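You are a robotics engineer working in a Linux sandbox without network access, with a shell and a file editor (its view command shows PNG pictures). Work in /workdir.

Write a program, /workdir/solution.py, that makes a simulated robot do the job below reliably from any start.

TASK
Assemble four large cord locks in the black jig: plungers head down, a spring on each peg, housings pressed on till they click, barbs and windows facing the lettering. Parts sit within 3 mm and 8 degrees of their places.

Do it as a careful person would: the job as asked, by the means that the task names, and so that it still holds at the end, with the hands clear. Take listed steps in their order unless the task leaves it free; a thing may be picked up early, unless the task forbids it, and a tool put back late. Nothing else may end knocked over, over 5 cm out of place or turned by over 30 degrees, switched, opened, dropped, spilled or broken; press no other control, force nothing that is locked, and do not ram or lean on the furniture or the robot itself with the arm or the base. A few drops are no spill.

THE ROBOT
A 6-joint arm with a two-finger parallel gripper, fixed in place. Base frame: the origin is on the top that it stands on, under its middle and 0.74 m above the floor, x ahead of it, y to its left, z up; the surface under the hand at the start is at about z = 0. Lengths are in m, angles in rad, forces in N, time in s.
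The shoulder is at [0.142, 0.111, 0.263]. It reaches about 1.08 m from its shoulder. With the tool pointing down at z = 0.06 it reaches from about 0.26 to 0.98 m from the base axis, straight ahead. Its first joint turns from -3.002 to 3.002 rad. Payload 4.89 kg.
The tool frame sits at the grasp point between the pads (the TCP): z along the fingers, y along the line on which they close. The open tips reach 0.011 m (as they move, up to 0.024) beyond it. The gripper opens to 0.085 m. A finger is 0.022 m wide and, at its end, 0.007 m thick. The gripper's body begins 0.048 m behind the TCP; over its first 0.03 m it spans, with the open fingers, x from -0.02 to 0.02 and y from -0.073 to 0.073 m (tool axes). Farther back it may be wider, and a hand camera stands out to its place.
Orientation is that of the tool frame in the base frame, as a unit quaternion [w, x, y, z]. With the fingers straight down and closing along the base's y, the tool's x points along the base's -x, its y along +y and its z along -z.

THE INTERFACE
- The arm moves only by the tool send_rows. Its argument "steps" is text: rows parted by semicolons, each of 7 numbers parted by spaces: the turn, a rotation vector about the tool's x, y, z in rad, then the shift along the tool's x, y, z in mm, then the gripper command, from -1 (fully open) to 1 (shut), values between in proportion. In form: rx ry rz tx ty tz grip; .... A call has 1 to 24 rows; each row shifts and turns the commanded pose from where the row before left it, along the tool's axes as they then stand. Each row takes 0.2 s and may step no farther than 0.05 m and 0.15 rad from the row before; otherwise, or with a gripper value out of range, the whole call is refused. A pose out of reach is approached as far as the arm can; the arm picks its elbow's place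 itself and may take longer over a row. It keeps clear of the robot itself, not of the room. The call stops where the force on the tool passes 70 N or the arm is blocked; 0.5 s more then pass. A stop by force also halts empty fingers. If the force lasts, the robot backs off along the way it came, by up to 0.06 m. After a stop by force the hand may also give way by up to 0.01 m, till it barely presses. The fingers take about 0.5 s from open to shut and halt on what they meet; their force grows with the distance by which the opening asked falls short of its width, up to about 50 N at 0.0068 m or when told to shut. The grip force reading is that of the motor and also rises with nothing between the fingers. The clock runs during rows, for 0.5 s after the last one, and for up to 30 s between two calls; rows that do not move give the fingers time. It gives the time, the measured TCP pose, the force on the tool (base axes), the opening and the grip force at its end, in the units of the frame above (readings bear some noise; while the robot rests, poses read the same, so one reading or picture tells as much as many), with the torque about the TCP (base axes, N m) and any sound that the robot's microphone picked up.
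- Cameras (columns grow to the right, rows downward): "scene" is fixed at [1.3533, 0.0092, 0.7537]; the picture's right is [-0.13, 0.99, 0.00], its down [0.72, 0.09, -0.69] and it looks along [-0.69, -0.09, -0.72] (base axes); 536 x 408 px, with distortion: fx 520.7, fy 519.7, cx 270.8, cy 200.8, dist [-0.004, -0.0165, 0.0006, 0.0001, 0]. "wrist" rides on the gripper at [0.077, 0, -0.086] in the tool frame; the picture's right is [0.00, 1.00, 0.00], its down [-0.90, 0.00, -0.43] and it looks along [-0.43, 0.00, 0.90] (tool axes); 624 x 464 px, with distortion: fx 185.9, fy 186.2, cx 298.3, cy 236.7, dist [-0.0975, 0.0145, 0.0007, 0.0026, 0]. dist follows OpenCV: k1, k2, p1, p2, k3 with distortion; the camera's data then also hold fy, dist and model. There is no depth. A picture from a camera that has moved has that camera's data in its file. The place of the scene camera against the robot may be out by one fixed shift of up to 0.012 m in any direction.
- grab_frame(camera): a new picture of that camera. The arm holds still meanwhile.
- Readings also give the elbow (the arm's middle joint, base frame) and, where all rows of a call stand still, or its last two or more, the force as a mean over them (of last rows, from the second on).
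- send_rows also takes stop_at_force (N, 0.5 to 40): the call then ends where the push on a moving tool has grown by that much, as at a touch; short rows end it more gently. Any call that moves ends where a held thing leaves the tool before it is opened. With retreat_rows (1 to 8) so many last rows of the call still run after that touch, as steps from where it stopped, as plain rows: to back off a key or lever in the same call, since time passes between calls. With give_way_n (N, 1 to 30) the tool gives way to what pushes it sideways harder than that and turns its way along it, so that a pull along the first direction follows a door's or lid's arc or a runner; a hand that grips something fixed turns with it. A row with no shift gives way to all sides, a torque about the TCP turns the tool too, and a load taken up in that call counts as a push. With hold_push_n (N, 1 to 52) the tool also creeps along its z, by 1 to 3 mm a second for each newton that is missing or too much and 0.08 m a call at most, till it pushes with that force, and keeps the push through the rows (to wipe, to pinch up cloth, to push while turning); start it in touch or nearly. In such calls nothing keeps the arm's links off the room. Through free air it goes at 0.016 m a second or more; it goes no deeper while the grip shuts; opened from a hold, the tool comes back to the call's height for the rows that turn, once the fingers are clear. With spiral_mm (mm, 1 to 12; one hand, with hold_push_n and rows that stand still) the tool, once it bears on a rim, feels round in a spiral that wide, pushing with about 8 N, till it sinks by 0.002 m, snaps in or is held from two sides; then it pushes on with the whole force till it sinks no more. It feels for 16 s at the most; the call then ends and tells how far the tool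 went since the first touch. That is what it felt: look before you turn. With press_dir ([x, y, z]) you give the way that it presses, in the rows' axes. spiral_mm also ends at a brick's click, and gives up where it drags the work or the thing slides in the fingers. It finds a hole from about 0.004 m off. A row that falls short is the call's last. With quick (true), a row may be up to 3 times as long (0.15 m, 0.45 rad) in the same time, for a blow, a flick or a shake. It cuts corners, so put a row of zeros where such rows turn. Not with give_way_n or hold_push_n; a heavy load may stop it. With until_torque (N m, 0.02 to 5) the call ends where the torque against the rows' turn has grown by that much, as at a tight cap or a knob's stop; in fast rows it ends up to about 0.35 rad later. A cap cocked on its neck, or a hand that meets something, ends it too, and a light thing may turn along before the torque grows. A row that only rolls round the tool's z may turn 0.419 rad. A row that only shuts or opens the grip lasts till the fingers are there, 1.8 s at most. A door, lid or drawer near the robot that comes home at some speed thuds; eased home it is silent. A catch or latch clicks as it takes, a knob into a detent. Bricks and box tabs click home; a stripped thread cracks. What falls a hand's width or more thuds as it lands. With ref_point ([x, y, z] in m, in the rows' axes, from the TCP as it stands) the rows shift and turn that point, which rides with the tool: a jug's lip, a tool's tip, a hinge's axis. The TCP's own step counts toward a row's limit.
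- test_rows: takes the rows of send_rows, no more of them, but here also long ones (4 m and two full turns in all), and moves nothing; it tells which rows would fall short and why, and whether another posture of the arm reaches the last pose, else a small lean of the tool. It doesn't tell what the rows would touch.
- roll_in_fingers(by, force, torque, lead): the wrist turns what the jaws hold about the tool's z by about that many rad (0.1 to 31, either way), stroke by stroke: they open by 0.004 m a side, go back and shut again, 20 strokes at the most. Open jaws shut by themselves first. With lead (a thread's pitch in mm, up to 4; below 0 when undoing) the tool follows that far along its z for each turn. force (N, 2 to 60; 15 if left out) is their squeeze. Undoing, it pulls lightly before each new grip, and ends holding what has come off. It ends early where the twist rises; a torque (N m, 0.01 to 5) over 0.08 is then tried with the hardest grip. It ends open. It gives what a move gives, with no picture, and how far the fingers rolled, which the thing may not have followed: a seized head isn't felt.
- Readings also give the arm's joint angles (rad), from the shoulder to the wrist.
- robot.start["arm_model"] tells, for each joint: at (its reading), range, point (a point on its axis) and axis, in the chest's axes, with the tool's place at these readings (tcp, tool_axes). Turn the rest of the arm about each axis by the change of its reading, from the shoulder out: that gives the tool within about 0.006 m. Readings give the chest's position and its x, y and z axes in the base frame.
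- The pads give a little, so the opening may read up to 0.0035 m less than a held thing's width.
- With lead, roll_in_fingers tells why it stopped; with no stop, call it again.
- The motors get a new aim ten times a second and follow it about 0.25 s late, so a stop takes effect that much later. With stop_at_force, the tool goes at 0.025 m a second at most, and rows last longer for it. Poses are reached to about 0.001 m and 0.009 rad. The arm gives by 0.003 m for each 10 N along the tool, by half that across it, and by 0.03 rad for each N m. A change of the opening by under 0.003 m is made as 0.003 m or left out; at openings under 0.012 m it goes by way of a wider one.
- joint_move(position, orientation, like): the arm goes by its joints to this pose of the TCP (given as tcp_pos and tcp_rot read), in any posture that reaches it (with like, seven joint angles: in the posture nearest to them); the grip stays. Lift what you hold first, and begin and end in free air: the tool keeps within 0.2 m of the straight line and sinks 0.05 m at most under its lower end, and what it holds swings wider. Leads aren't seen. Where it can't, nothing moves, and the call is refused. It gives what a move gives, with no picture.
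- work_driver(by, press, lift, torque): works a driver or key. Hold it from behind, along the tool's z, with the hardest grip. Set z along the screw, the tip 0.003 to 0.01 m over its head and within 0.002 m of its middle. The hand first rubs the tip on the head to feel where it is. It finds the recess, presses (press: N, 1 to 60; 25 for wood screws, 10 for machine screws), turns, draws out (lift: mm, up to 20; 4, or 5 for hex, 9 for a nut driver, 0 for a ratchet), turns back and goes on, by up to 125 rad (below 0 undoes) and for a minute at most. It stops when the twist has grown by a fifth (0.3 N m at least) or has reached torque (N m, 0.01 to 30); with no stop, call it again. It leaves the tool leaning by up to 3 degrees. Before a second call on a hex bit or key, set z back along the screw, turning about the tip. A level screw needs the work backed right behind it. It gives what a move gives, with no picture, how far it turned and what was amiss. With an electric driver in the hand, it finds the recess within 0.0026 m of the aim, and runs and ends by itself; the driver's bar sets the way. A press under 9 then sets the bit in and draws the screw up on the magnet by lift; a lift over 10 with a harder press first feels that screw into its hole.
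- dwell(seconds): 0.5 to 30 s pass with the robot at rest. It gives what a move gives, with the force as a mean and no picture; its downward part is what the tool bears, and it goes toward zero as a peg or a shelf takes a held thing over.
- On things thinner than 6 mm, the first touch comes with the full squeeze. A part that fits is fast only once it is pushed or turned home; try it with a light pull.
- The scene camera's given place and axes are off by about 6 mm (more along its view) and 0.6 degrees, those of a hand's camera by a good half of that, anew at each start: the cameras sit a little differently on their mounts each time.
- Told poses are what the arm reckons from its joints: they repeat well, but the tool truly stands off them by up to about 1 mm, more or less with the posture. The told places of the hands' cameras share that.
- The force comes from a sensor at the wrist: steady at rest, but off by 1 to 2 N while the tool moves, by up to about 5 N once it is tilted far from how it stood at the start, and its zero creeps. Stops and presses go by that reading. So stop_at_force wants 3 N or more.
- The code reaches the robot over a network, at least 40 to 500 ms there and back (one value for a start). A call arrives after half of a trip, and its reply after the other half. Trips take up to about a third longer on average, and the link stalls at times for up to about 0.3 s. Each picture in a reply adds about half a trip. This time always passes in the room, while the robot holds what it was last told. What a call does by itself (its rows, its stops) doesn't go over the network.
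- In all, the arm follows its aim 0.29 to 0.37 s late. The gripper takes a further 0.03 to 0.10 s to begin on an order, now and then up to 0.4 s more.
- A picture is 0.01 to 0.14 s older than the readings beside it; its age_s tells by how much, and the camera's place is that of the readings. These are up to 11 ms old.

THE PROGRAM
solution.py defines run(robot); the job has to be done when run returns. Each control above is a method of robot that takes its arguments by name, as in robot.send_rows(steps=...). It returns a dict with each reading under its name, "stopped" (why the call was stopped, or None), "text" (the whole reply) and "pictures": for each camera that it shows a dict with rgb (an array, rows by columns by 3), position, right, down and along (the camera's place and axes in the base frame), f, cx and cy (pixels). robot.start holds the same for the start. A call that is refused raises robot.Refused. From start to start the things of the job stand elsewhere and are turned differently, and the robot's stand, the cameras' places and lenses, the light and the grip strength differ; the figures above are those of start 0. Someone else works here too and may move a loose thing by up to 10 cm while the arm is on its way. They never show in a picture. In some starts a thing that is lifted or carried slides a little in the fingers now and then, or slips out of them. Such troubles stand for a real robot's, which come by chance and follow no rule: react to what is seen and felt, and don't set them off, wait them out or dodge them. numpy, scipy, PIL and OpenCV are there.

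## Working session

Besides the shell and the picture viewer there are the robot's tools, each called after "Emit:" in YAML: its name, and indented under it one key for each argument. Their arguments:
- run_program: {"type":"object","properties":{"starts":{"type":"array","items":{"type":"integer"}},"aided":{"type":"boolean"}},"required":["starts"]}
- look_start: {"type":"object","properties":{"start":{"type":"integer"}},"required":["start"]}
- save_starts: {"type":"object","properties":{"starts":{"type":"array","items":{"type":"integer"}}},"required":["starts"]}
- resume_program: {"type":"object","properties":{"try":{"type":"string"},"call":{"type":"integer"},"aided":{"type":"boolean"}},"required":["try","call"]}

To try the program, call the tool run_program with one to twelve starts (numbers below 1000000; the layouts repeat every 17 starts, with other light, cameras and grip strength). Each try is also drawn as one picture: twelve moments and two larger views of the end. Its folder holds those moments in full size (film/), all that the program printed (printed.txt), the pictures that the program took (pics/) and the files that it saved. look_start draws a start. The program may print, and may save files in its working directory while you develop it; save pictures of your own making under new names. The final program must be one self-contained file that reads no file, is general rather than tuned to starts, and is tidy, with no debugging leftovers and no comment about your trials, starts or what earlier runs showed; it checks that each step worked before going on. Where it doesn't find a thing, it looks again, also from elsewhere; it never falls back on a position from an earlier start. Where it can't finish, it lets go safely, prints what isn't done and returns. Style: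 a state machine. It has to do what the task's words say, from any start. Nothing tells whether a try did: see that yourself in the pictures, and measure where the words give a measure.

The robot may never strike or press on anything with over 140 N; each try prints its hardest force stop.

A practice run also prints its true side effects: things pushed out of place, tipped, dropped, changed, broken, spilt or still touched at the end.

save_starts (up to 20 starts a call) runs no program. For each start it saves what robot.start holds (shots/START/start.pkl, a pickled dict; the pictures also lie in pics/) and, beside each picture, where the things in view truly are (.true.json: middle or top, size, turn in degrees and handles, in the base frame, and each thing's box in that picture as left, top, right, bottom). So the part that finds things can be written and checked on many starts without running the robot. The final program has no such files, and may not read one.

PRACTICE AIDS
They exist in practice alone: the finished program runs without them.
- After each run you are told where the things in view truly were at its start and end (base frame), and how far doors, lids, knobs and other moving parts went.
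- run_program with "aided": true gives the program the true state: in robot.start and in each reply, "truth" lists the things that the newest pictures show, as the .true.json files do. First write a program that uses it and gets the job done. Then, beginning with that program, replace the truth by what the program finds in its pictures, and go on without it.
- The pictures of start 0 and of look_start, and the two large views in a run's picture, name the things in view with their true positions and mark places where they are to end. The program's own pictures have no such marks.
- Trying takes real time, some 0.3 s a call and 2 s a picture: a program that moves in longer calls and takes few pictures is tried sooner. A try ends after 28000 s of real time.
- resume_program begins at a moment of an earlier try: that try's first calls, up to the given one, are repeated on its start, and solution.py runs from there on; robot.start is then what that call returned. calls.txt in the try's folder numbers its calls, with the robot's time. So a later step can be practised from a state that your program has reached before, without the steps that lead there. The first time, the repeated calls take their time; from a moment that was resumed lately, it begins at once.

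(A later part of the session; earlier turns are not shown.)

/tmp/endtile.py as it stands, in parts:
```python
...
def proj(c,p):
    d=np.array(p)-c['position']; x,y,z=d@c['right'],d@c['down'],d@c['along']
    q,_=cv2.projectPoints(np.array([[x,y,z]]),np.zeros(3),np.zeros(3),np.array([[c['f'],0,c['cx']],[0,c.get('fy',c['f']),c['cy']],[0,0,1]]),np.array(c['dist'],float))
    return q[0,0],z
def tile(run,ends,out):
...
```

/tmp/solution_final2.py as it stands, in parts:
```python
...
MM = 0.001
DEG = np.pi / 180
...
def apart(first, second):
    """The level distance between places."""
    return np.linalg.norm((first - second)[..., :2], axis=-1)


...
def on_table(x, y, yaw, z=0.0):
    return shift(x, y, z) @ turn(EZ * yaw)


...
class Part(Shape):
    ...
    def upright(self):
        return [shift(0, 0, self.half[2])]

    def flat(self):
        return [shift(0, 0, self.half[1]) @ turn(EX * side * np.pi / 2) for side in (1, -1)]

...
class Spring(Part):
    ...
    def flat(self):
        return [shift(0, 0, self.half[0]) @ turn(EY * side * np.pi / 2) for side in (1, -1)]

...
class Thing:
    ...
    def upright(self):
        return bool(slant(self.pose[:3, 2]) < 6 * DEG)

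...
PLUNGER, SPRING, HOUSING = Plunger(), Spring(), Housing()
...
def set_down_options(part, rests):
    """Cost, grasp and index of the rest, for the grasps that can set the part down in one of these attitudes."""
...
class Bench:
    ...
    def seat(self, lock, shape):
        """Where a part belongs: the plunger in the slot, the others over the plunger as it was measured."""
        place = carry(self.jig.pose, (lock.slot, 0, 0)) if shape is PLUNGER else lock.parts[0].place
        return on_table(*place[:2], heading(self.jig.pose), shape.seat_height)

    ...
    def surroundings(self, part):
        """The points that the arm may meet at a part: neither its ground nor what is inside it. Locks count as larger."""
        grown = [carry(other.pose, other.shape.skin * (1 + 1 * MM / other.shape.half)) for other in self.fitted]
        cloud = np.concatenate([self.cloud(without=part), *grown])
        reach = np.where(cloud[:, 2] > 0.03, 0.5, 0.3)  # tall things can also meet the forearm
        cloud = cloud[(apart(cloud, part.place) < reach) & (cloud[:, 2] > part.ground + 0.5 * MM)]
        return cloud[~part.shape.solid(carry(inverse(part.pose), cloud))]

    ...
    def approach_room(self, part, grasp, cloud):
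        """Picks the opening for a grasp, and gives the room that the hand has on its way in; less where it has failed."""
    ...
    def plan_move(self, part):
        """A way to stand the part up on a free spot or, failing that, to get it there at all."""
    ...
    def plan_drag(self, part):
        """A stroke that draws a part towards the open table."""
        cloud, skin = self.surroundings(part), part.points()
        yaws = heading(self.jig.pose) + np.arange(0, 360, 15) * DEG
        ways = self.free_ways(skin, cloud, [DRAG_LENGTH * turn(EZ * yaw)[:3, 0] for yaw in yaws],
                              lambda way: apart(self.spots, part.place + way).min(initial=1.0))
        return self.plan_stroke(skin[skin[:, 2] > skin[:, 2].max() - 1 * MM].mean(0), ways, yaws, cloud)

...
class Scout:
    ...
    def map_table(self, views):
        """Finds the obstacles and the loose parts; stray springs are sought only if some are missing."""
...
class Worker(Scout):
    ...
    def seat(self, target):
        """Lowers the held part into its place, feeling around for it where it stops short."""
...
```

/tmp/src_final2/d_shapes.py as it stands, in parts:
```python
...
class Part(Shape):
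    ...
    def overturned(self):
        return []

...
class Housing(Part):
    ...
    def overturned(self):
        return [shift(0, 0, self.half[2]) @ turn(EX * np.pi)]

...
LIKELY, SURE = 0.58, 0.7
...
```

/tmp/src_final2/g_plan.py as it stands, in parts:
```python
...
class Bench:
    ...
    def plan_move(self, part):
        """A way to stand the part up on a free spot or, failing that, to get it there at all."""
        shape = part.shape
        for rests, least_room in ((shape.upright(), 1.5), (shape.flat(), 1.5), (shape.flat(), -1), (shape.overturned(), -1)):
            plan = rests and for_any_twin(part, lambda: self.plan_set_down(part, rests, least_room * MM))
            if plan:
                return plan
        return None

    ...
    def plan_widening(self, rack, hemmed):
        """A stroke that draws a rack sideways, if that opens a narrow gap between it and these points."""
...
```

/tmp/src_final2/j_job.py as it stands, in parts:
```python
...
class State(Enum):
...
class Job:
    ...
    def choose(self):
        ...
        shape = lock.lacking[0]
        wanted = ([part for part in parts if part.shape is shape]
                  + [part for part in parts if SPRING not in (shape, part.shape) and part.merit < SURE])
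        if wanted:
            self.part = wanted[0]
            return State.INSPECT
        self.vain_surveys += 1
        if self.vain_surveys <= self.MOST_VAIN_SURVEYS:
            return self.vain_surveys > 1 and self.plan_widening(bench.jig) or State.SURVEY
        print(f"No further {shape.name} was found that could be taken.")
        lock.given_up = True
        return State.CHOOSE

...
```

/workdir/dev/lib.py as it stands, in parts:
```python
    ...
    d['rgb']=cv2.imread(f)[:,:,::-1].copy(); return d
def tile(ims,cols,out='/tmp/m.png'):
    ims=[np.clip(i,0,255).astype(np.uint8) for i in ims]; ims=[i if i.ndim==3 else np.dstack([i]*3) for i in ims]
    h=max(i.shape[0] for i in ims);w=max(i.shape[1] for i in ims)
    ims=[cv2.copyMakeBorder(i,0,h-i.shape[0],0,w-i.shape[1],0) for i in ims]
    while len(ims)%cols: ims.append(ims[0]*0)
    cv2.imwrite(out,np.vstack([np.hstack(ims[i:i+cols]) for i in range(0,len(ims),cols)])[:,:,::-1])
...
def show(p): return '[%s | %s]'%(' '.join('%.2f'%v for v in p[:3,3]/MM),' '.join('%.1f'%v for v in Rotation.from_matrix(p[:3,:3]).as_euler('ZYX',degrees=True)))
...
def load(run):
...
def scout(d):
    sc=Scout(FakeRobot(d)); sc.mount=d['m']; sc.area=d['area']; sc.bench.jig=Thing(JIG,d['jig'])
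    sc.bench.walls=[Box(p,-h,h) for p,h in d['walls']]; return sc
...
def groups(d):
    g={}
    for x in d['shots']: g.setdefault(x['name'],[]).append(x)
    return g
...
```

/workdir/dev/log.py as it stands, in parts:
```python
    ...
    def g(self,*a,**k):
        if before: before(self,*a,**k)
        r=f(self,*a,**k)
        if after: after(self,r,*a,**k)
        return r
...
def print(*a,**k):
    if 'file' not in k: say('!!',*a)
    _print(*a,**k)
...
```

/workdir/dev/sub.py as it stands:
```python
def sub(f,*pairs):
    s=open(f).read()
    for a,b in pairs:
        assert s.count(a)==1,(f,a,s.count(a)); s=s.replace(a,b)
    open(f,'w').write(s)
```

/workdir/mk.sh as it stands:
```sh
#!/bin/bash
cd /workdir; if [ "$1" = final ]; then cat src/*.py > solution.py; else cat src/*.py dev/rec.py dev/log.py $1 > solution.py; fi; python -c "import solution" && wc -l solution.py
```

```bash
cd /workdir; cat > /tmp/t166.py <<'E'
exec(open('/workdir/dev/lib.py').read())
d=load('070_start166'); g=groups(d); print({k:len(v) for k,v in g.items()})
sc=scout(d); b=sc.bench
V=[x['view'] for k in g if k.startswith('calibrate') for x in g[k]][:-7]
sc.map_table(V)
for p in [p for p in b.loose if p.shape is PLUNGER and apart(p.place,np.array([.673,-.329,0]))>.01]: b.loose.remove(p)
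part=[p for p in b.loose if p.shape is PLUNGER][0]
for k in range(3): b.locks[k].parts=[Thing(PLUNGER,b.seat(b.locks[k],PLUNGER))]
def trial(tag):
  for pose in (on_table(.6725,-.3291,-152.5*DEG,.0107),on_table(.6723,-.3295,-152.5*DEG,.0108)):
    part.pose=pose; part.ground=0
    t=time.time(); pl=b.plan_move(part); print(tag,pl and (show(pl[0].held),round(pl[0].opening/MM,1),round(b.approach_room(part,pl[0],b.surroundings(part))/MM,2),show(pl[1])),'drag',bool(b.plan_drag(part)),'%.0fs'%(time.time()-t))
    cloud=b.surroundings(part)
    for name,rests in (('up',PLUNGER.upright()),('flat',PLUNGER.flat())):
        opts=set_down_options(part,rests); rooms=sorted(((b.approach_room(part,gr,cloud)/MM,i,c) for i,(c,gr,r) in enumerate(opts)),reverse=True)
        print('  ',name,len(opts),[(round(r,1),i) for r,i,c in rooms[:5]])
c=b.clutter[apart(b.clutter,part.place)<.06]; print(len(c),np.round(c[:12]/MM))
trial('first')
E
python /tmp/t166.py
```

```text
{'find_jig0': 6, 'calibrate10': 15, 'inspect41': 3, 'fit47': 1, 'hand_lifted': 18, 'hand_carried': 18, 'check69': 3, 'inspect77': 3, 'fit83': 1, 'check102': 3, 'inspect110': 3, 'fit116': 1, 'check134': 3, 'inspect142': 3, 'inspect148': 7, 'survey162': 15, 'inspect196': 3, 'move202': 1, 'inspect220': 3, 'fit228': 1, 'check266': 3, 'inspect274': 3, 'check300': 3, 'inspect320': 3, 'check342': 3, 'inspect358': 3, 'check381': 3, 'inspect398': 3, 'check420': 3, 'inspect438': 3, 'move444': 1, 'inspect466': 3, 'move475': 1, 'inspect502': 3, 'fit511': 1, 'check529': 3, 'check547': 3, 'inspect555': 3, 'move561': 1, 'inspect583': 3, 'fit592': 1, 'check611': 3, 'check630': 3, 'inspect638': 5, 'move649': 1, 'inspect668': 3, 'fit677': 1, 'check697': 3, 'check715': 3, 'inspect723': 3, 'move730': 1, 'inspect754': 3, 'fit763': 1, 'check781':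 3, 'check799': 3, 'check807': 3, 'check813': 3, 'check819': 3}
0 []
first None drag True 17s
   up 1608 [(np.float64(1.4), 1542), (np.float64(1.3), 1276), (np.float64(1.3), 1277), (np.float64(1.3), 1301), (np.float64(1.3), 1333)]
   flat 12 [(-1000.0, 11), (-1000.0, 10), (-1000.0, 9), (-1000.0, 8), (-1000.0, 7)]
first ('[1.59 0.00 31.84 | 180.0 45.0 180.0]', np.float64(12.0), np.float64(1.6), '[538.22 -158.80 10.75 | -120.0 0.0 0.0]') drag True 17s
   up 1608 [(np.float64(1.6), 1542), (np.float64(1.6), 1300), (np.float64(1.6), 1276), (np.float64(1.6), 1333), (np.float64(1.6), 1332)]
   flat 12 [(-1000.0, 11), (-1000.0, 10), (-1000.0, 9), (-1000.0, 8), (-1000.0, 7)]
```

```bash
cd /workdir; python - <<'E'
exec(open('dev/sub.py').read())
sub('src/g_plan.py',("""        for rests, least_room in ((shape.upright(), 1.5), (shape.flat(), 1.5), (shape.flat(), -1), (shape.overturned(), -1)):
""","""        upright, flat = shape.upright(), shape.flat()
        for rests, least_room in ((upright, 1.5), (flat, 1.5), (flat, -1), (shape.overturned(), -1), (upright, 0.5)):
"""))
sub('src/j_job.py',("""            return self.vain_surveys > 1 and self.plan_widening(bench.jig) or State.SURVEY
""","""            in_sight = any(part.shape is shape and part.merit > LIKELY for part in bench.loose)
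            return self.vain_surveys > 1 and not in_sight and self.plan_widening(bench.jig) or State.SURVEY
"""))
E
python /tmp/t166.py 2>&1 | grep first; sed -n '/^class Thing/,/^class Lock/p' src/d_shapes.py; cat dev/t_mc.py | head -60
```

```text
first ('[1.59 0.00 31.84 | 180.0 45.0 180.0]', np.float64(12.0), np.float64(1.29), '[538.22 -158.80 10.75 | -120.0 0.0 0.0]') drag True 33s
first ('[1.59 0.00 31.84 | 180.0 45.0 180.0]', np.float64(12.0), np.float64(1.6), '[538.22 -158.80 10.75 | -120.0 0.0 0.0]') drag True 17s
class Thing:
    shape: Shape
    pose: np.ndarray
    agreement: float = 0.0
    merit: float = 0.0
    ground: float = 0.0
    passed_over: bool = False

    @property
    def place(self):
        return self.pose[:3, 3]

    @property
    def upright(self):
        return bool(slant(self.pose[:3, 2]) < 6 * DEG)

    def seen_within(self, pose, distance, angle):
        """Whether the thing was well seen, this close to a pose."""
        miss = gap(pose, self.pose)
        return self.agreement > 0.4 and np.linalg.norm(miss[:3]) < distance and np.linalg.norm(miss[3:]) < angle

    def levelled(self):
        """The nearest pose in which a plunger or housing stands or lies on its ground."""
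        rest = min(self.shape.rests(), key=lambda rest: np.linalg.norm(rest[2, :3] - self.pose[2, :3]))
        return on_table(*self.place[:2], heading(self.pose), self.ground) @ rest

    def off_level(self):
        return np.abs(self.points() - carry(self.levelled(), self.shape.skin)).max()

    def points(self):
        return carry(self.pose, self.shape.skin)

    def boxes(self):
        return [Box(self.pose, low, high) for low, high in self.shape.spans]


LIKELY, SURE = 0.58, 0.7
SLOTS = np.array([-78, -26, 26, 78]) * MM
SLOT_LENGTH, SLOT_FLOOR, SLOT_PLAY = 33 * MM, 16 * MM, 9 * DEG
PINS = np.array([-57, -19, 19, 57]) * MM

PLUNGER, SPRING, HOUSING = Plunger(), Spring(), Housing()
JIG = Block("jig", "black", (0.6, 0.9), (211.6, 38.4, 22), [((-128, -12, 0), (128, 12, 5))], ledges=[16, 30])
SPRING_RACK = Block("spring rack", "red", (0.2, 0.6), (150, 30, 14),
                    posts=[((x - 1, -1, 14), (x + 1, 1, 24)) for x in PINS / MM])
PLUNGER_RACK = Block("plunger rack", "wood", (0.1, 0.35), (184, 30, 14))
HOUSING_RACK = Block("housing rack", "wood", (0.1, 0.35), (210, 30, 10),
                     [((x - 15, -3, 10), (x + 15, 3, 21)) for x in SLOTS / MM])
ORDER = (PLUNGER, SPRING, HOUSING)


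@dataclass(eq=False)
class Lock:
import os; os.environ['OMP_NUM_THREADS']=os.environ['OPENBLAS_NUM_THREADS']='1'
exec(open('/workdir/dev/lib.py').read())
from multiprocessing import Pool
cv2.setNumThreads(1)
N=int(sys.argv[1])
def bench_of(run):
    f='/workdir/dev/bench_%s.pkl'%run
    if not os.path.exists(f):
        d=load(run); sc=scout(d); b=sc.bench; g=groups(d)
        k=[k for k in g if k.startswith('calibrate')][0]; V=[x['view'] for x in g[k]][:-7]
        sc.map_table(V)
        pickle.dump(dict(d={k:d[k] for k in('start','area','jig','walls')},clutter=b.clutter,spots=b.spots,bulk=b.bulk_map[1],racks=[(r.shape.name,r.pose) for r in b.racks]),open(f,'wb'))
    c=pickle.load(open(f,'rb')); c['d']['m']=Mount(); sc=scout(c['d']); b=sc.bench
    b.clutter,b.spots,b.bulk_map=c['clutter'],c['spots'],(sc.table_plan(3*MM),c['bulk'])
    b.racks=[Thing({x.name:x for x in(SPRING_RACK,PLUNGER_RACK,HOUSING_RACK)}[n],p) for n,p in c['racks']]
    return sc,None
def work(run):
    sc,V=bench_of(run); b=sc.bench; rng=np.random.default_rng(int(run[-3:])); out=[]
    front=np.sign((b.jig.place-b.walls[0].pose[:3,3])@b.jig.pose[:3,1]) if b.walls else 1
    while len(out)<N:
        shape=[PLUNGER,HOUSING,HOUSING,SPRING][rng.integers(4)]
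        for l in b.locks:
            l.parts=[]
            for s in ORDER[:ORDER.index(shape)]: l.parts.append(Thing(s,b.seat(l,s)))
        rests=shape.upright()+shape.flat()+([shape.upright()[0]@turn(EX*np.pi)] if shape is HOUSING else [])
        i=rng.integers(len(rests))
        xy=carry(b.jig.pose,(rng.uniform(-.27,.27),front*rng.uniform(-.2,.2),0))
        p=Thing(shape,on_table(*xy[:2],rng.uniform(-np.pi,np.pi))@rests[i],.8,.8)
        P=p.points()
        if any(w.distance(P).min()<0 for w in b.walls) or any(x.distance(P).min()<0 for x in b.boxes()) or b.bulk_distance(P).min()<3*MM: continue
        if cKDTree(b.clutter[:,:2]).query(P[:,:2])[0].min()<2*MM: continue
        b.loose=[p]; t=time.process_time(); pose=p.pose.copy()
        how='fit' if b.plan_fitting(p,b.seat(b.locks[1],shape)) else None
        if not how:
            pl=b.plan_move(p); how=pl and ('up' if Thing(shape,pl[1]).upright else 'move')
        if not how and hasattr(b,'plan_drag'): how=b.plan_drag(p) and 'drag'
        near=dict(wall=min(w.distance(P).min() for w in b.walls),bulk=b.bulk_distance(P).min(),block=min(x.distance(P).min() for x in b.boxes()),clut=cKDTree(b.clutter[:,:2]).query(P[:,:2])[0].min(),reach=b.linkage.spare_reach(tool_pose(p.place+EZ*.02,0)))
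        out.append((run,shape.name,i,pose,how,time.process_time()-t,near))
    return out
def redo(run):
    sc,V=bench_of(run); b=sc.bench; out=[]
    for r in pickle.load(open('/tmp/mc0.pkl','rb')):
        if r[0]!=run or r[4]: continue
        shape={x.name:x for x in ORDER}[r[1]]
        for l in b.locks:
            l.parts=[]
            for s in ORDER[:ORDER.index(shape)]: l.parts.append(Thing(s,b.seat(l,s)))
        p=Thing(shape,r[3].copy(),.8,.8); b.loose=[p]; how=''; t=time.process_time()
        for k in range(4):
            if b.plan_fitting(p,b.seat(b.locks[1],shape)) or b.plan_move(p): how+='move'; break
            pl=b.plan_drag(p)
            if not pl: how=None if not how else how+'STUCK'; break
            e=carry(pl[0],[[x,0,tip_reach(0)] for x in(-.011,.011)]); assert abs(e[:,2].min()-p.points()[:,2].max())<.0012
            how+='drag '; p.pose=shift(*pl[1])@p.pose
        out.append((*r[:4],how,time.process_time()-t,r[6]))
    return out
if N==0: work=redo
if __name__=='__main__':
    R=sum(Pool(2,maxtasksperchild=1).map(work,sys.argv[2:],1),[]); pickle.dump(R,open('/tmp/mc.pkl','wb'))
    from collections import Counter
```

```bash
cd /workdir; ./mk.sh final; awk 'length>130' solution.py | wc -l; diff /tmp/solution_final2.py solution.py; rm -rf /tmp/src_final3; cp -r src /tmp/src_final3; cp solution.py /tmp/solution_final3.py; cp /tmp/endtile.py dev/endtile.py
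```

```text
2526 solution.py
0
1714c1714,1715
<         for rests, least_room in ((shape.upright(), 1.5), (shape.flat(), 1.5), (shape.flat(), -1), (shape.overturned(), -1)):
---
>         upright, flat = shape.upright(), shape.flat()
>         for rests, least_room in ((upright, 1.5), (flat, 1.5), (flat, -1), (shape.overturned(), -1), (upright, 0.5)):
2354c2355,2356
<             return self.vain_surveys > 1 and self.plan_widening(bench.jig) or State.SURVEY
---
>             in_sight = any(part.shape is shape and part.merit > LIKELY for part in bench.loose)
>             return self.vain_surveys > 1 and not in_sight and self.plan_widening(bench.jig) or State.SURVEY
```

Emit:
run_program:
  starts: [169,170,171,172,173,174,175,176,177,178,179,183]

```text
start 169: the program ran to its end; ended at 2600 s after 1222 calls; force stops 0; side effects: none; picture: runs/071_start169/film.png
truly, at the start (base frame, m): large lock plunger middle [0.829, -0.278, 0.012], turned -13.0 degrees; large lock plunger middle [0.516, -0.059, 0.012], turned -146.0 degrees; large lock plunger middle [0.519, -0.202, 0.012], turned 19.0 degrees; large lock plunger middle [0.625, -0.119, 0.012], turned 61.0 degrees; large lock housing middle [0.447, -0.337, 0.007], turned -26.0 degrees; large lock housing middle [0.789, -0.149, 0.007], turned -5.0 degrees; large lock housing middle [0.559, -0.336, 0.007], turned -178.0 degrees; large lock housing middle [0.555, -0.137, 0.007], turned 179.0 degrees; spring rack middle [0.586, -0.252, 0.011], turned -177.0 degrees; yellow drawcord middle [0.365, -0.228, 0.003]; yellow cord tip middle [0.385, -0.314, 0.006], turned 180.0 degrees; yellow cord tip middle [0.343, -0.314, 0.006], turned 180.0 degrees; red drawcord middle [0.278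, -0.228, 0.003]; red cord tip middle [0.299, -0.314, 0.006], turned 180.0 degrees; plunger rack middle [0.703, -0.178, 0.007], turned 179.0 degrees; red cord tip middle [0.257, -0.314, 0.006], turned 180.0 degrees
truly, at the end (base frame, m): large lock housing middle [0.575, -0.295, 0.037], turned -180.0 degrees; large lock housing middle [0.679, -0.295, 0.037], turned 180.0 degrees; large lock housing middle [0.731, -0.296, 0.037], turned -179.0 degrees; large lock housing middle [0.627, -0.296, 0.037], turned 180.0 degrees; plunger rack middle [0.703, -0.178, 0.007], turned 179.0 degrees; spring rack middle [0.585, -0.218, 0.011], turned 180.0 degrees; housing rack middle [0.652, -0.385, 0.011], turned 180.0 degrees; yellow drawcord middle [0.365, -0.228, 0.003]; leaflet middle [0.758, -0.537, 0.133], turned 174.0 degrees; red cord tip middle [0.299, -0.314, 0.006], turned 180.0 degrees; red drawcord middle [0.278, -0.228, 0.003]; red cord tip middle [0.257, -0.314, 0.006], turned 180.0 degrees
fit: the part has slipped from the fingers
fit: the part has slipped from the fingers
move: the part has slipped from the fingers

start 170: the program ran to its end; ended at 1483 s after 725 calls; force stops 0; side effects: none; picture: runs/071_start170/film.png
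truly, at the start (base frame, m): large lock plunger middle [0.851, -0.18, 0.012], turned -144.0 degrees; large lock plunger middle [0.866, 0.027, 0.012], turned -42.0 degrees; large lock spring middle [0.628, -0.077, 0.023], turned -178.0 degrees; large lock plunger middle [0.741, -0.105, 0.012], turned 2.0 degrees; large lock spring middle [0.59, -0.078, 0.023], turned -178.0 degrees; large lock plunger middle [0.943, -0.121, 0.012], turned -125.0 degrees; large lock spring middle [0.552, -0.08, 0.023], turned -178.0 degrees; large lock housing middle [0.769, 0.043, 0.007], turned 9.0 degrees; large lock housing middle [0.694, 0.0, 0.007], turned -161.0 degrees; large lock housing middle [0.924, -0.182, 0.007], turned -148.0 degrees; large lock housing middle [0.51, -0.013, 0.007], turned 140.0 degrees; spring rack middle [0.609, -0.077, 0.011], turned -178.0 degrees; yellow drawcord middle [0.464, -0.077, 0.003]; yellow cord tip middle [0.484, -0.164, 0.006], turned -180.0 degrees; yellow cord tip middle [0.442, -0.164, 0.006], turned -180.0 degrees; red drawcord middle [0.377, -0.077, 0.003]
truly, at the end (base frame, m): large lock plunger middle [0.726, -0.145, 0.028], turned -180.0 degrees; large lock plunger middle [0.673, -0.144, 0.028], turned -180.0 degrees; large lock plunger middle [0.829, -0.145, 0.028], turned -180.0 degrees; large lock plunger middle [0.778, -0.145, 0.028], turned -180.0 degrees; large lock housing middle [0.778, -0.145, 0.037], turned -180.0 degrees; large lock housing middle [0.726, -0.145, 0.037], turned -180.0 degrees; large lock housing middle [0.829, -0.145, 0.037], turned 180.0 degrees; large lock housing middle [0.673, -0.144, 0.037], turned -180.0 degrees; plunger rack middle [0.856, -0.05, 0.007], turned -180.0 degrees; spring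 rack middle [0.609, -0.077, 0.011], turned -178.0 degrees; housing rack middle [0.751, -0.235, 0.011], turned -180.0 degrees; yellow cord tip middle [0.484, -0.164, 0.006], turned -180.0 degrees; yellow drawcord middle [0.464, -0.077, 0.003]; leaflet middle [0.839, -0.397, 0.133], turned 174.0 degrees; yellow cord tip middle [0.442, -0.164, 0.006], turned -180.0 degrees; red cord tip middle [0.398, -0.164, 0.006], turned -180.0 degrees

start 171: the program ran to its end; ended at 2013 s after 1122 calls; force stops 0; side effects: none; picture: runs/071_start171/film.png
truly, at the start (base frame, m): large lock plunger middle [0.687, -0.332, 0.012], turned -51.0 degrees; large lock spring middle [0.775, -0.028, 0.023], turned 166.0 degrees; large lock plunger middle [0.604, -0.245, 0.012], turned 68.0 degrees; large lock spring middle [0.738, -0.018, 0.023], turned 166.0 degrees; large lock plunger middle [0.913, -0.241, 0.012], turned 144.0 degrees; large lock spring middle [0.701, -0.009, 0.023], turned 166.0 degrees; large lock plunger middle [0.779, -0.158, 0.012], turned -126.0 degrees; large lock spring middle [0.664, 0.0, 0.023], turned 166.0 degrees; large lock housing middle [0.579, -0.303, 0.007], turned 81.0 degrees; large lock housing middle [0.886, -0.159, 0.007], turned 87.0 degrees; large lock housing middle [0.506, -0.118, 0.009], turned -47.0 degrees; large lock housing middle [0.583, -0.182, 0.007], turned 93.0 degrees; red cord tip middle [0.357, -0.214, 0.006], turned 180.0 degrees; white cord tip middle [0.313, -0.214, 0.006], turned 180.0 degrees; red cord tip middle [0.399, -0.214, 0.006], turned 180.0 degrees; white cord tip middle [0.271, -0.214, 0.006], turned 180.0 degrees
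truly, at the end (base frame, m): large lock plunger middle [0.727, -0.195, 0.028], turned 180.0 degrees; large lock plunger middle [0.779, -0.196, 0.028], turned 180.0 degrees; large lock plunger middle [0.831, -0.195, 0.028], turned 180.0 degrees; large lock plunger middle [0.675, -0.196, 0.028], turned 180.0 degrees; large lock housing middle [0.831, -0.195, 0.037], turned -180.0 degrees; large lock housing middle [0.779, -0.196, 0.037], turned 180.0 degrees; large lock housing middle [0.727, -0.195, 0.037], turned 180.0 degrees; large lock housing middle [0.675, -0.196, 0.037], turned 180.0 degrees; spring rack middle [0.72, -0.014, 0.011], turned 166.0 degrees; plunger rack middle [0.857, -0.1, 0.007], turned 180.0 degrees; housing rack middle [0.752, -0.285, 0.011], turned 180.0 degrees; yellow drawcord middle [0.469, -0.129, 0.003]; yellow cord tip middle [0.485, -0.217, 0.006], turned 176.0 degrees; leaflet middle [0.774, -0.462, 0.133], turned 180.0 degrees; yellow cord tip middle [0.443, -0.214, 0.006], turned 179.0 degrees; red cord tip middle [0.399, -0.214, 0.006], turned 180.0 degrees
inspect: the housing is not where it was seen
move: the part has slipped from the fingers
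move: the part has slipped from the fingers

start 172: the program ran to its end; ended at 1838 s after 888 calls; force stops 0; side effects: none; picture: runs/071_start172/film.png
truly, at the start (base frame, m): large lock plunger middle [0.794, -0.33, 0.012], turned -42.0 degrees; large lock plunger middle [0.639, 0.046, 0.012], turned 155.0 degrees; large lock plunger middle [0.611, -0.24, 0.012], turned 57.0 degrees; large lock plunger middle [0.811, 0.023, 0.012], turned 84.0 degrees; large lock housing middle [0.716, -0.025, 0.007], turned -161.0 degrees; large lock housing middle [0.745, -0.157, 0.007], turned 164.0 degrees; large lock housing middle [0.589, -0.051, 0.007], turned -43.0 degrees; large lock housing middle [0.602, -0.144, 0.007], turned 175.0 degrees; spring rack middle [0.585, -0.11, 0.011], turned 179.0 degrees; yellow drawcord middle [0.415, -0.128, 0.003]; red drawcord middle [0.328, -0.128, 0.003]
truly, at the end (base frame, m): large lock plunger middle [0.78, -0.195, 0.028], turned 180.0 degrees; large lock plunger middle [0.729, -0.195, 0.028], turned -180.0 degrees; large lock housing middle [0.729, -0.195, 0.037], turned 180.0 degrees; large lock housing middle [0.677, -0.195, 0.037], turned 180.0 degrees; large lock housing middle [0.625, -0.195, 0.037], turned 180.0 degrees; large lock housing middle [0.78, -0.195, 0.037], turned 180.0 degrees; plunger rack middle [0.808, -0.1, 0.007], turned 180.0 degrees; spring rack middle [0.587, -0.11, 0.011], turned 179.0 degrees; housing rack middle [0.703, -0.285, 0.011], turned 180.0 degrees; yellow cord tip middle [0.435, -0.214, 0.006], turned 180.0 degrees; yellow drawcord middle [0.415, -0.128, 0.003]; yellow cord tip middle [0.394, -0.214, 0.006], turned -180.0 degrees; leaflet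 middle [0.713, -0.469, 0.133], turned 180.0 degrees; red cord tip middle [0.349, -0.214, 0.006], turned 180.0 degrees; red drawcord middle [0.328, -0.128, 0.003]; red cord tip middle [0.308, -0.214, 0.006], turned -180.0 degrees
move: the part has slipped from the fingers

start 173: the program ran to its end; ended at 2450 s after 1122 calls; force stops 0; side effects: none; picture: runs/071_start173/film.png
truly, at the start (base frame, m): large lock plunger middle [0.949, 0.012, 0.012], turned 123.0 degrees; large lock spring middle [0.618, -0.033, 0.023], turned 174.0 degrees; large lock plunger middle [0.773, -0.005, 0.012], turned -64.0 degrees; large lock spring middle [0.58, -0.029, 0.023], turned 174.0 degrees; large lock plunger middle [0.774, -0.093, 0.012], turned 145.0 degrees; large lock spring middle [0.542, -0.025, 0.023], turned 174.0 degrees; large lock plunger middle [0.959, -0.204, 0.012], turned 132.0 degrees; large lock housing middle [0.906, -0.202, 0.012], turned 116.0 degrees; large lock housing middle [0.883, -0.166, 0.007], turned 84.0 degrees; large lock housing middle [0.541, -0.141, 0.007], turned 134.0 degrees; large lock housing middle [0.786, -0.284, 0.007], turned -64.0 degrees; spring rack middle [0.561, -0.027, 0.011], turned 174.0 degrees; yellow drawcord middle [0.415, -0.078, 0.003]; red drawcord middle [0.328, -0.078, 0.003]; white drawcord middle [0.243, -0.078, 0.003]
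truly, at the end (base frame, m): large lock plunger middle [0.625, -0.145, 0.028], turned 180.0 degrees; large lock plunger middle [0.677, -0.145, 0.028], turned -180.0 degrees; large lock plunger middle [0.728, -0.145, 0.028], turned -180.0 degrees; large lock plunger middle [0.781, -0.145, 0.028], turned 180.0 degrees; large lock housing middle [0.677, -0.145, 0.037], turned 180.0 degrees; large lock housing middle [0.625, -0.145, 0.037], turned 180.0 degrees; large lock housing middle [0.781, -0.145, 0.037], turned 180.0 degrees; large lock housing middle [0.728, -0.145, 0.037], turned 179.0 degrees; plunger rack middle [0.807, -0.05, 0.007], turned -180.0 degrees; spring rack middle [0.561, -0.027, 0.011], turned 174.0 degrees; housing rack middle [0.791, -0.215, 0.011], turned 176.0 degrees; yellow cord tip middle [0.435, -0.164, 0.006], turned 180.0 degrees; yellow drawcord middle [0.415, -0.078, 0.003]; yellow cord tip middle [0.394, -0.164, 0.006], turned -180.0 degrees; leaflet middle [0.713, -0.419, 0.133], turned 180.0 degrees; red cord tip middle [0.349, -0.164, 0.006], turned 180.0 degrees
fit: the part has slipped from the fingers
fit: the part has slipped from the fingers
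move: the part has slipped from the fingers

start 174: the program ran to its end; ended at 1597 s after 780 calls; force stops 0; side effects: none; picture: runs/071_start174/film.png
truly, at the start (base frame, m): large lock plunger middle [0.909, -0.07, 0.012], turned 88.0 degrees; large lock plunger middle [0.716, -0.286, 0.012], turned 129.0 degrees; large lock plunger middle [0.496, -0.241, 0.012], turned 127.0 degrees; large lock plunger middle [0.521, -0.316, 0.012], turned 35.0 degrees; large lock housing middle [0.748, -0.381, 0.007], turned 31.0 degrees; large lock housing middle [0.69, -0.373, 0.007], turned -43.0 degrees; large lock housing middle [0.536, -0.069, 0.007], turned -151.0 degrees; large lock housing middle [0.847, -0.362, 0.007], turned -23.0 degrees; yellow cord tip middle [0.435, -0.264, 0.006], turned 180.0 degrees; yellow cord tip middle [0.394, -0.264, 0.006], turned -180.0 degrees; red cord tip middle [0.349, -0.264, 0.006], turned 180.0 degrees; yellow drawcord middle [0.415, -0.178, 0.003]; red cord tip middle [0.308, -0.264, 0.006], turned -180.0 degrees; red drawcord middle [0.328, -0.178, 0.003]; housing rack middle [0.703, -0.335, 0.011], turned 180.0 degrees; leaflet middle [0.713, -0.519, 0.133], turned 180.0 degrees
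truly, at the end (base frame, m): large lock housing middle [0.729, -0.245, 0.037], turned 180.0 degrees; large lock housing middle [0.677, -0.245, 0.037], turned -180.0 degrees; large lock housing middle [0.625, -0.245, 0.037], turned 180.0 degrees; large lock housing middle [0.781, -0.245, 0.037], turned 180.0 degrees; spring rack middle [0.695, -0.066, 0.011], turned 173.0 degrees; plunger rack middle [0.808, -0.15, 0.007], turned 180.0 degrees; housing rack middle [0.703, -0.335, 0.011], turned 180.0 degrees; yellow cord tip middle [0.435, -0.264, 0.006], turned 180.0 degrees; yellow drawcord middle [0.415, -0.178, 0.003]; yellow cord tip middle [0.394, -0.264, 0.006], turned -180.0 degrees; leaflet middle [0.713, -0.519, 0.133], turned 180.0 degrees; red cord tip middle [0.349, -0.264, 0.006], turned 180.0 degrees; red drawcord middle [0.328, -0.178, 0.003]; red cord tip middle [0.308, -0.264, 0.006], turned -180.0 degrees

start 175: the program ran to its end; ended at 1496 s after 813 calls; force stops 0; side effects: none; picture: runs/071_start175/film.png
truly, at the start (base frame, m): large lock plunger middle [0.82, -0.001, 0.012], turned 66.0 degrees; large lock plunger middle [0.565, -0.001, 0.012], turned -150.0 degrees; large lock plunger middle [0.513, -0.182, 0.012], turned 90.0 degrees; large lock plunger middle [0.892, -0.126, 0.012], turned -80.0 degrees; large lock housing middle [0.558, -0.189, 0.007], turned -160.0 degrees; large lock housing middle [0.73, -0.093, 0.007], turned 31.0 degrees; large lock housing middle [0.469, -0.019, 0.007], turned -25.0 degrees; large lock housing middle [0.675, 0.011, 0.007], turned 105.0 degrees; yellow cord tip middle [0.435, -0.164, 0.006], turned 180.0 degrees; yellow cord tip middle [0.394, -0.164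, 0.006], turned -180.0 degrees; red cord tip middle [0.349, -0.164, 0.006], turned 180.0 degrees; housing rack middle [0.703, -0.235, 0.011], turned 180.0 degrees; yellow drawcord middle [0.415, -0.078, 0.003]; red cord tip middle [0.308, -0.164, 0.006], turned -180.0 degrees; spring rack middle [0.587, -0.053, 0.011], turned -176.0 degrees; white cord tip middle [0.263, -0.164, 0.006], turned 180.0 degrees
truly, at the end (base frame, m): large lock housing middle [0.781, -0.145, 0.037], turned -180.0 degrees; large lock housing middle [0.729, -0.145, 0.037], turned -180.0 degrees; large lock housing middle [0.625, -0.145, 0.037], turned -180.0 degrees; large lock housing middle [0.677, -0.145, 0.037], turned -180.0 degrees; spring rack middle [0.587, -0.053, 0.011], turned -176.0 degrees; plunger rack middle [0.826, -0.055, 0.007], turned 180.0 degrees; housing rack middle [0.703, -0.235, 0.011], turned 180.0 degrees; leaflet middle [0.817, -0.404, 0.133], turned 178.0 degrees
inspect: the housing is not where it was seen

start 176: the program ran to its end; ended at 2879 s after 1417 calls; force stops 0; side effects: none; picture: runs/071_start176/film.png
truly, at the start (base frame, m): large lock plunger middle [0.805, -0.371, 0.012], turned 71.0 degrees; large lock spring middle [0.562, -0.169, 0.023], turned -172.0 degrees; large lock plunger middle [0.77, -0.374, 0.012], turned -69.0 degrees; large lock spring middle [0.525, -0.174, 0.023], turned -172.0 degrees; large lock plunger middle [0.794, -0.318, 0.003], turned 140.0 degrees; large lock spring middle [0.487, -0.18, 0.023], turned -172.0 degrees; large lock plunger middle [0.439, -0.325, 0.012], turned -52.0 degrees; large lock housing middle [0.518, -0.313, 0.01], turned -53.0 degrees; large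 lock housing middle [0.889, -0.278, 0.007], turned 55.0 degrees; large lock housing middle [0.683, -0.131, 0.007], turned -33.0 degrees; large lock housing middle [0.574, -0.371, 0.007], turned -8.0 degrees; white cord tip middle [0.213, -0.314, 0.006], turned 180.0 degrees; white cord tip middle [0.172, -0.314, 0.006], turned -180.0 degrees; red cord tip middle [0.258, -0.314, 0.006], turned -180.0 degrees; blue cord tip middle [0.126, -0.314, 0.006], turned 180.0 degrees; red cord tip middle [0.299, -0.314, 0.006], turned 180.0 degrees
truly, at the end (base frame, m): large lock plunger middle [0.626, -0.295, 0.028], turned 180.0 degrees; large lock plunger middle [0.575, -0.295, 0.028], turned -180.0 degrees; large lock plunger middle [0.679, -0.295, 0.028], turned -180.0 degrees; large lock plunger middle [0.731, -0.295, 0.028], turned 180.0 degrees; large lock housing middle [0.626, -0.295, 0.037], turned 180.0 degrees; large lock housing middle [0.731, -0.295, 0.037], turned 180.0 degrees; large lock housing middle [0.679, -0.295, 0.037], turned -180.0 degrees; large lock housing middle [0.575, -0.295, 0.037], turned 180.0 degrees; plunger rack middle [0.758, -0.2, 0.007], turned 180.0 degrees; spring rack middle [0.506, -0.177, 0.011], turned -172.0 degrees; housing rack middle [0.606, -0.411, 0.011], turned 171.0 degrees; yellow cord tip middle [0.385, -0.314, 0.006], turned 180.0 degrees; yellow drawcord middle [0.365, -0.228, 0.003]; yellow cord tip middle [0.344, -0.314, 0.006], turned -180.0 degrees; leaflet middle [0.663, -0.569, 0.133], turned 180.0 degrees; red cord tip middle [0.299, -0.314, 0.006], turned 180.0 degrees
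fit: the part has slipped from the fingers
fit: the spring is not in the fingers as it should be
fit: the part has slipped from the fingers
fit: the part has slipped from the fingers
move: the part has slipped from the fingers

start 177: the program ran to its end; ended at 2549 s after 1314 calls; force stops 0; side effects: none; picture: runs/071_start177/film.png
truly, at the start (base frame, m): large lock plunger middle [0.669, -0.109, 0.012], turned -33.0 degrees; large lock spring middle [0.657, -0.044, 0.023], turned 176.0 degrees; large lock plunger middle [1.018, -0.088, 0.012], turned -72.0 degrees; large lock spring middle [0.619, -0.042, 0.023], turned 176.0 degrees; large lock plunger middle [0.477, -0.197, 0.012], turned -163.0 degrees; large lock plunger middle [0.522, -0.097, 0.012], turned 118.0 degrees; large lock housing middle [0.703, 0.037, 0.007], turned -60.0 degrees; large lock housing middle [0.466, -0.01, 0.007], turned -123.0 degrees; large lock housing middle [0.851, -0.028, 0.007], turned -33.0 degrees; large lock housing middle [0.856, -0.179, 0.007], turned -33.0 degrees; spring rack middle [0.6, -0.04, 0.011], turned 176.0 degrees; yellow drawcord middle [0.415, -0.078, 0.003]; yellow cord tip middle [0.435, -0.164, 0.006], turned 180.0 degrees; yellow cord tip middle [0.394, -0.164, 0.006], turned -180.0 degrees; red drawcord middle [0.328, -0.078, 0.003]; red cord tip middle [0.349, -0.164, 0.006], turned 180.0 degrees
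truly, at the end (base frame, m): large lock plunger middle [0.728, -0.145, 0.028], turned -180.0 degrees; large lock plunger middle [0.677, -0.145, 0.028], turned 180.0 degrees; large lock plunger middle [0.781, -0.145, 0.028], turned 180.0 degrees; large lock housing middle [0.781, -0.145, 0.037], turned -180.0 degrees; large lock housing middle [0.728, -0.145, 0.037], turned -180.0 degrees; large lock housing middle [0.677, -0.145, 0.037], turned 180.0 degrees; large lock housing middle [0.625, -0.145, 0.037], turned -180.0 degrees; spring rack middle [0.6, -0.04, 0.011], turned 176.0 degrees; plunger rack middle [0.84, -0.062, 0.007], turned 167.0 degrees; housing rack middle [0.703, -0.235, 0.011], turned 180.0 degrees; yellow cord tip middle [0.435, -0.164, 0.006], turned 180.0 degrees; yellow drawcord middle [0.415, -0.078, 0.003]; leaflet middle [0.702, -0.389, 0.133], turned -174.0 degrees; yellow cord tip middle [0.394, -0.164, 0.006], turned -180.0 degrees; red cord tip middle [0.349, -0.164, 0.006], turned 180.0 degrees; red drawcord middle [0.328, -0.078, 0.003]
fit: the part has slipped from the fingers
fit: the part has slipped from the fingers
move: the part has slipped from the fingers
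move: the part has slipped from the fingers
move: the part has slipped from the fingers

start 178: the program ran to its end; ended at 1403 s after 747 calls; force stops 0; side effects: none; picture: runs/071_start178/film.png
truly, at the start (base frame, m): large lock plunger middle [0.715, 0.05, 0.012], turned 157.0 degrees; large lock plunger middle [0.976, -0.055, 0.012], turned 114.0 degrees; large lock spring middle [0.591, -0.017, 0.023], turned 178.0 degrees; large lock plunger middle [0.502, -0.28, 0.012], turned 10.0 degrees; large lock plunger middle [0.715, -0.099, 0.012], turned 119.0 degrees; large lock housing middle [0.928, 0.005, 0.007], turned -84.0 degrees; large lock housing middle [0.639, -0.103, 0.007], turned 91.0 degrees; large lock housing middle [0.564, -0.252, 0.007], turned 171.0 degrees; large lock housing middle [0.851, 0.019, 0.007], turned 164.0 degrees; spring rack middle [0.572, -0.017, 0.011], turned 178.0 degrees; yellow drawcord middle [0.415, -0.078, 0.003]; red drawcord middle [0.328, -0.078, 0.003]; plunger rack middle [0.808, -0.05, 0.007], turned 180.0 degrees; yellow cord tip middle [0.435, -0.164, 0.006], turned 180.0 degrees; yellow cord tip middle [0.394, -0.164, 0.006], turned -180.0 degrees
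truly, at the end (base frame, m): large lock plunger middle [0.625, -0.145, 0.028], turned -180.0 degrees; large lock plunger middle [0.677, -0.145, 0.028], turned 180.0 degrees; large lock plunger middle [0.781, -0.145, 0.028], turned 180.0 degrees; large lock plunger middle [0.729, -0.145, 0.028], turned -180.0 degrees; large lock housing middle [0.625, -0.145, 0.037], turned -180.0 degrees; large lock housing middle [0.677, -0.145, 0.037], turned 180.0 degrees; large lock housing middle [0.781, -0.145, 0.037], turned 180.0 degrees; large lock housing middle [0.729, -0.145, 0.037], turned -180.0 degrees; plunger rack middle [0.808, -0.05, 0.007], turned 180.0 degrees; spring rack middle [0.572, -0.017, 0.011], turned 178.0 degrees; housing rack middle [0.703, -0.235, 0.011], turned 180.0 degrees; yellow cord tip middle [0.435, -0.164, 0.006], turned 180.0 degrees; yellow drawcord middle [0.415, -0.078, 0.003]; leaflet middle [0.801, -0.396, 0.133], turned -177.0 degrees; yellow cord tip middle [0.394, -0.164, 0.006], turned -180.0 degrees; red cord tip middle [0.349, -0.164, 0.006], turned 180.0 degrees

start 179: the program ran to its end; ended at 1470 s after 765 calls; force stops 0; side effects: none; picture: runs/071_start179/film.png
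truly, at the start (base frame, m): large lock plunger middle [0.566, -0.177, 0.012], turned -170.0 degrees; large lock spring middle [0.467, -0.201, 0.023], turned -149.0 degrees; large lock plunger middle [0.433, -0.086, 0.012], turned -133.0 degrees; large lock spring middle [0.434, -0.22, 0.023], turned -149.0 degrees; large lock plunger middle [0.383, -0.326, 0.012], turned -168.0 degrees; large lock spring middle [0.402, -0.24, 0.023], turned -149.0 degrees; large lock plunger middle [0.701, -0.359, 0.012], turned 70.0 degrees; large lock spring middle [0.369, -0.259, 0.023], turned -149.0 degrees; large lock housing middle [0.782, -0.269, 0.007], turned -150.0 degrees; large lock housing middle [0.523, -0.366, 0.013], turned -27.0 degrees; large lock housing middle [0.712, -0.273, 0.007], turned -58.0 degrees; large lock housing middle [0.71, -0.132, 0.007], turned -19.0 degrees; plunger rack middle [0.657, -0.193, 0.007], turned -177.0 degrees; housing rack middle [0.528, -0.393, 0.011], turned -172.0 degrees; spring rack middle [0.418, -0.23, 0.011], turned -149.0 degrees; leaflet middle [0.606, -0.556, 0.133], turned -179.0 degrees
truly, at the end (base frame, m): large lock housing middle [0.631, -0.296, 0.037], turned 180.0 degrees; large lock housing middle [0.527, -0.295, 0.037], turned 180.0 degrees; large lock housing middle [0.579, -0.295, 0.037], turned 180.0 degrees; large lock housing middle [0.475, -0.295, 0.037], turned 180.0 degrees; plunger rack middle [0.658, -0.193, 0.007], turned -177.0 degrees; spring rack middle [0.419, -0.229, 0.011], turned -149.0 degrees; housing rack middle [0.528, -0.393, 0.011], turned -172.0 degrees; yellow cord tip middle [0.285, -0.314, 0.006], turned 180.0 degrees; leaflet middle [0.606, -0.556, 0.133], turned -179.0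 degrees
move: the housing has moved

start 183: the program ran to its end; ended at 1643 s after 872 calls; force stops 0; side effects: none; picture: runs/071_start183/film.png
truly, at the start (base frame, m): large lock plunger middle [0.788, -0.297, 0.012], turned 3.0 degrees; large lock plunger middle [0.72, -0.34, 0.012], turned -54.0 degrees; large lock plunger middle [0.673, -0.329, 0.012], turned -153.0 degrees; large lock plunger middle [0.577, -0.197, 0.012], turned -122.0 degrees; large lock spring middle [0.438, -0.248, 0.023], turned 177.0 degrees; large lock housing middle [0.445, -0.348, 0.007], turned 51.0 degrees; large lock housing middle [0.754, -0.247, 0.007], turned 9.0 degrees; large lock housing middle [0.433, -0.408, 0.007], turned -171.0 degrees; large lock housing middle [0.356, -0.163, 0.007], turned -26.0 degrees
truly, at the end (base frame, m): large lock housing middle [0.577, -0.295, 0.037], turned -179.0 degrees; large lock housing middle [0.629, -0.295, 0.037], turned -180.0 degrees; large lock housing middle [0.681, -0.295, 0.037], turned -180.0 degrees; large lock housing middle [0.525, -0.296, 0.037], turned -180.0 degrees; plunger rack middle [0.707, -0.2, 0.007], turned 180.0 degrees; spring rack middle [0.495, -0.251, 0.011], turned 177.0 degrees; housing rack middle [0.602, -0.385, 0.011], turned 180.0 degrees; yellow drawcord middle [0.315, -0.228, 0.003]; leaflet middle [0.728, -0.552, 0.133], turned -177.0 degrees; red cord tip middle [0.249, -0.314, 0.006], turned 180.0 degrees; red drawcord middle [0.228, -0.228, 0.003]; red cord tip middle [0.207, -0.314, 0.006], turned 180.0 degrees
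fit: the spring is not in the fingers as it should be
fit: the spring is not in the fingers as it should be
```

```bash
cd /workdir; sed -i 's/\[-16:\]/[-12:]/' dev/endtile.py; cat > /tmp/e71.py <<'E'
exec(open('dev/endtile.py').read())
L=lambda x,y:((x,y),(x+0.156,y))
tile('071',{169:L(.575,-.295),170:L(.673,-.145),171:L(.675,-.195),172:L(.625,-.195),173:L(.625,-.145),174:L(.625,-.245)},'/tmp/end_a.png')
tile('071',{175:L(.625,-.145),176:L(.575,-.295),177:L(.625,-.145),178:L(.625,-.145),179:L(.475,-.295),183:L(.525,-.295)},'/tmp/end_b.png')
a,b=cv2.imread('/tmp/end_a.png'),cv2.imread('/tmp/end_b.png')
cv2.imwrite('/tmp/end.png',np.hstack([a[:,:660],b[:,:660]]))
E
python /tmp/e71.py
```

```text
(no output)
```

View /tmp/end.png

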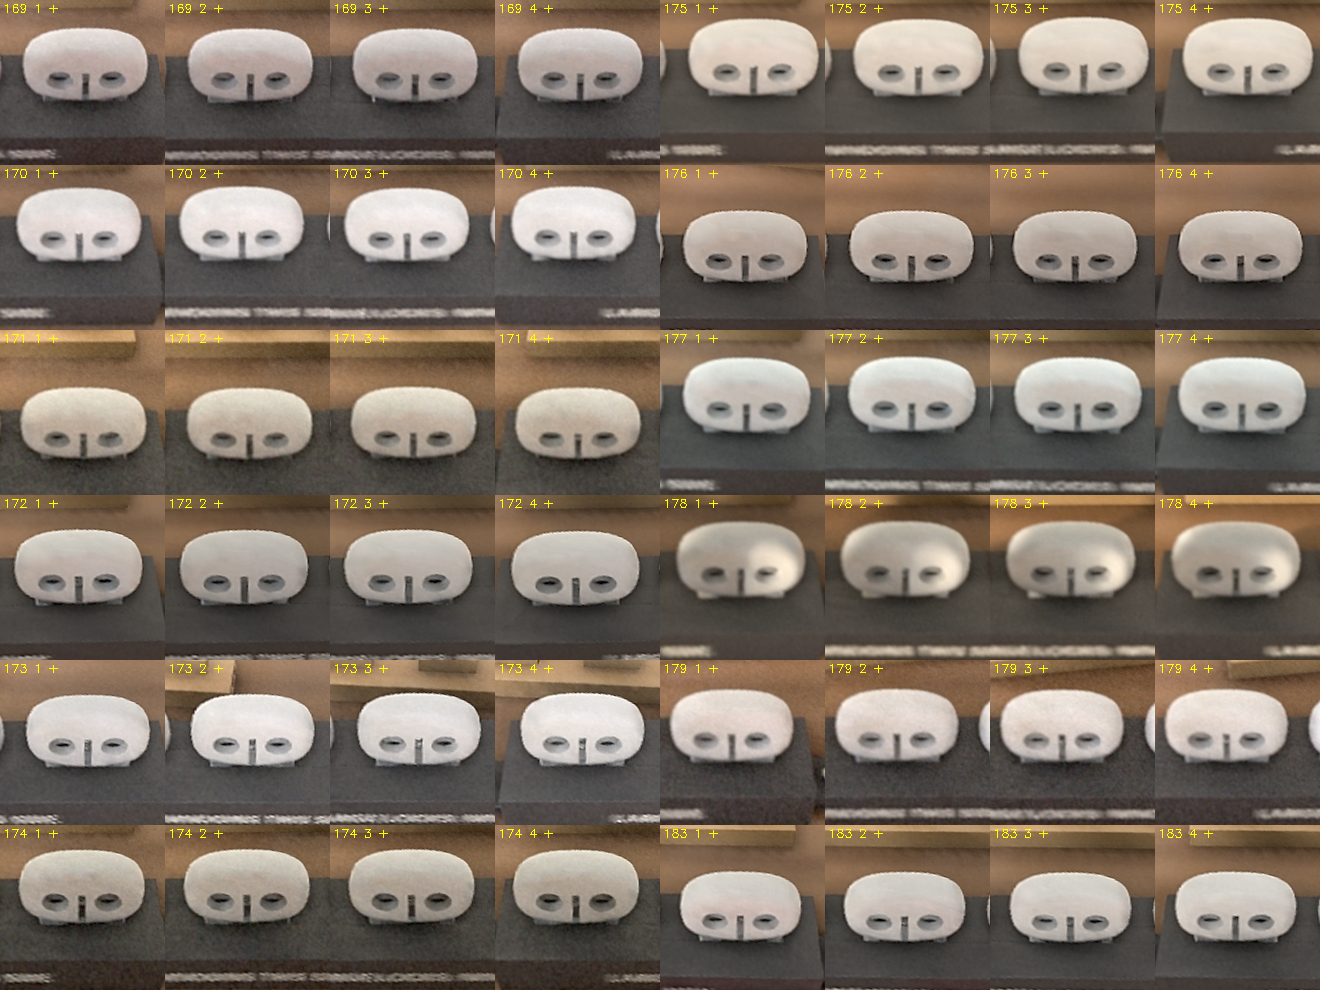

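```bash
cd /workdir; python - <<'E'
import glob,json,cv2,numpy as np
exec(open('dev/endtile.py').read())
fs=sorted(glob.glob('runs/071_start183/pics/*wrist*.png'),key=lambda f:int(f.split('/')[-1].split('_')[0]))
ims=[]
for f in fs:
    c=json.load(open(f[:-4]+'.json')); n=int(f.split('/')[-1].split('_')[0])
    p=np.array([.495,-.251,.02]); e=np.array(c['position']); q,z=proj(c,p)
    if z<.03 or np.linalg.norm(e-p)>.2 or not(40<q[0]<580 and 40<q[1]<280) or not 200<n<640: continue
    a=np.deg2rad(177); ax=np.array([np.cos(a),np.sin(a),0]); look=(p-e)/np.linalg.norm(p-e); dn=np.cross(look,ax); dn/=np.linalg.norm(dn); dn*=-1 if dn[2]>0 else 1
    P=p+np.linspace(-.08,.08,220)[None,:,None]*ax+np.linspace(-.028,.028,77)[:,None,None]*dn
    d=P.reshape(-1,3)-e; cam=np.c_[d@c['right'],d@c['down'],d@c['along']]
    q,_=cv2.projectPoints(cam,np.zeros(3),np.zeros(3),np.array([[c['f'],0,c['cx']],[0,c['fy'],c['cy']],[0,0,1]]),np.array(c['dist'],float)); q=q.reshape(77,220,2).astype(np.float32)
    im=cv2.remap(cv2.imread(f),q[...,0],q[...,1],cv2.INTER_CUBIC); cv2.putText(im,str(n),(2,11),0,.4,(0,255,255),1); ims.append(im)
print(len(ims)); ims=ims[:48]
while len(ims)%6: ims.append(ims[0]*0)
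cv2.imwrite('/tmp/m.png',np.vstack([np.hstack(ims[i:i+6]) for i in range(0,len(ims),6)]))
E
```

```text
36
```

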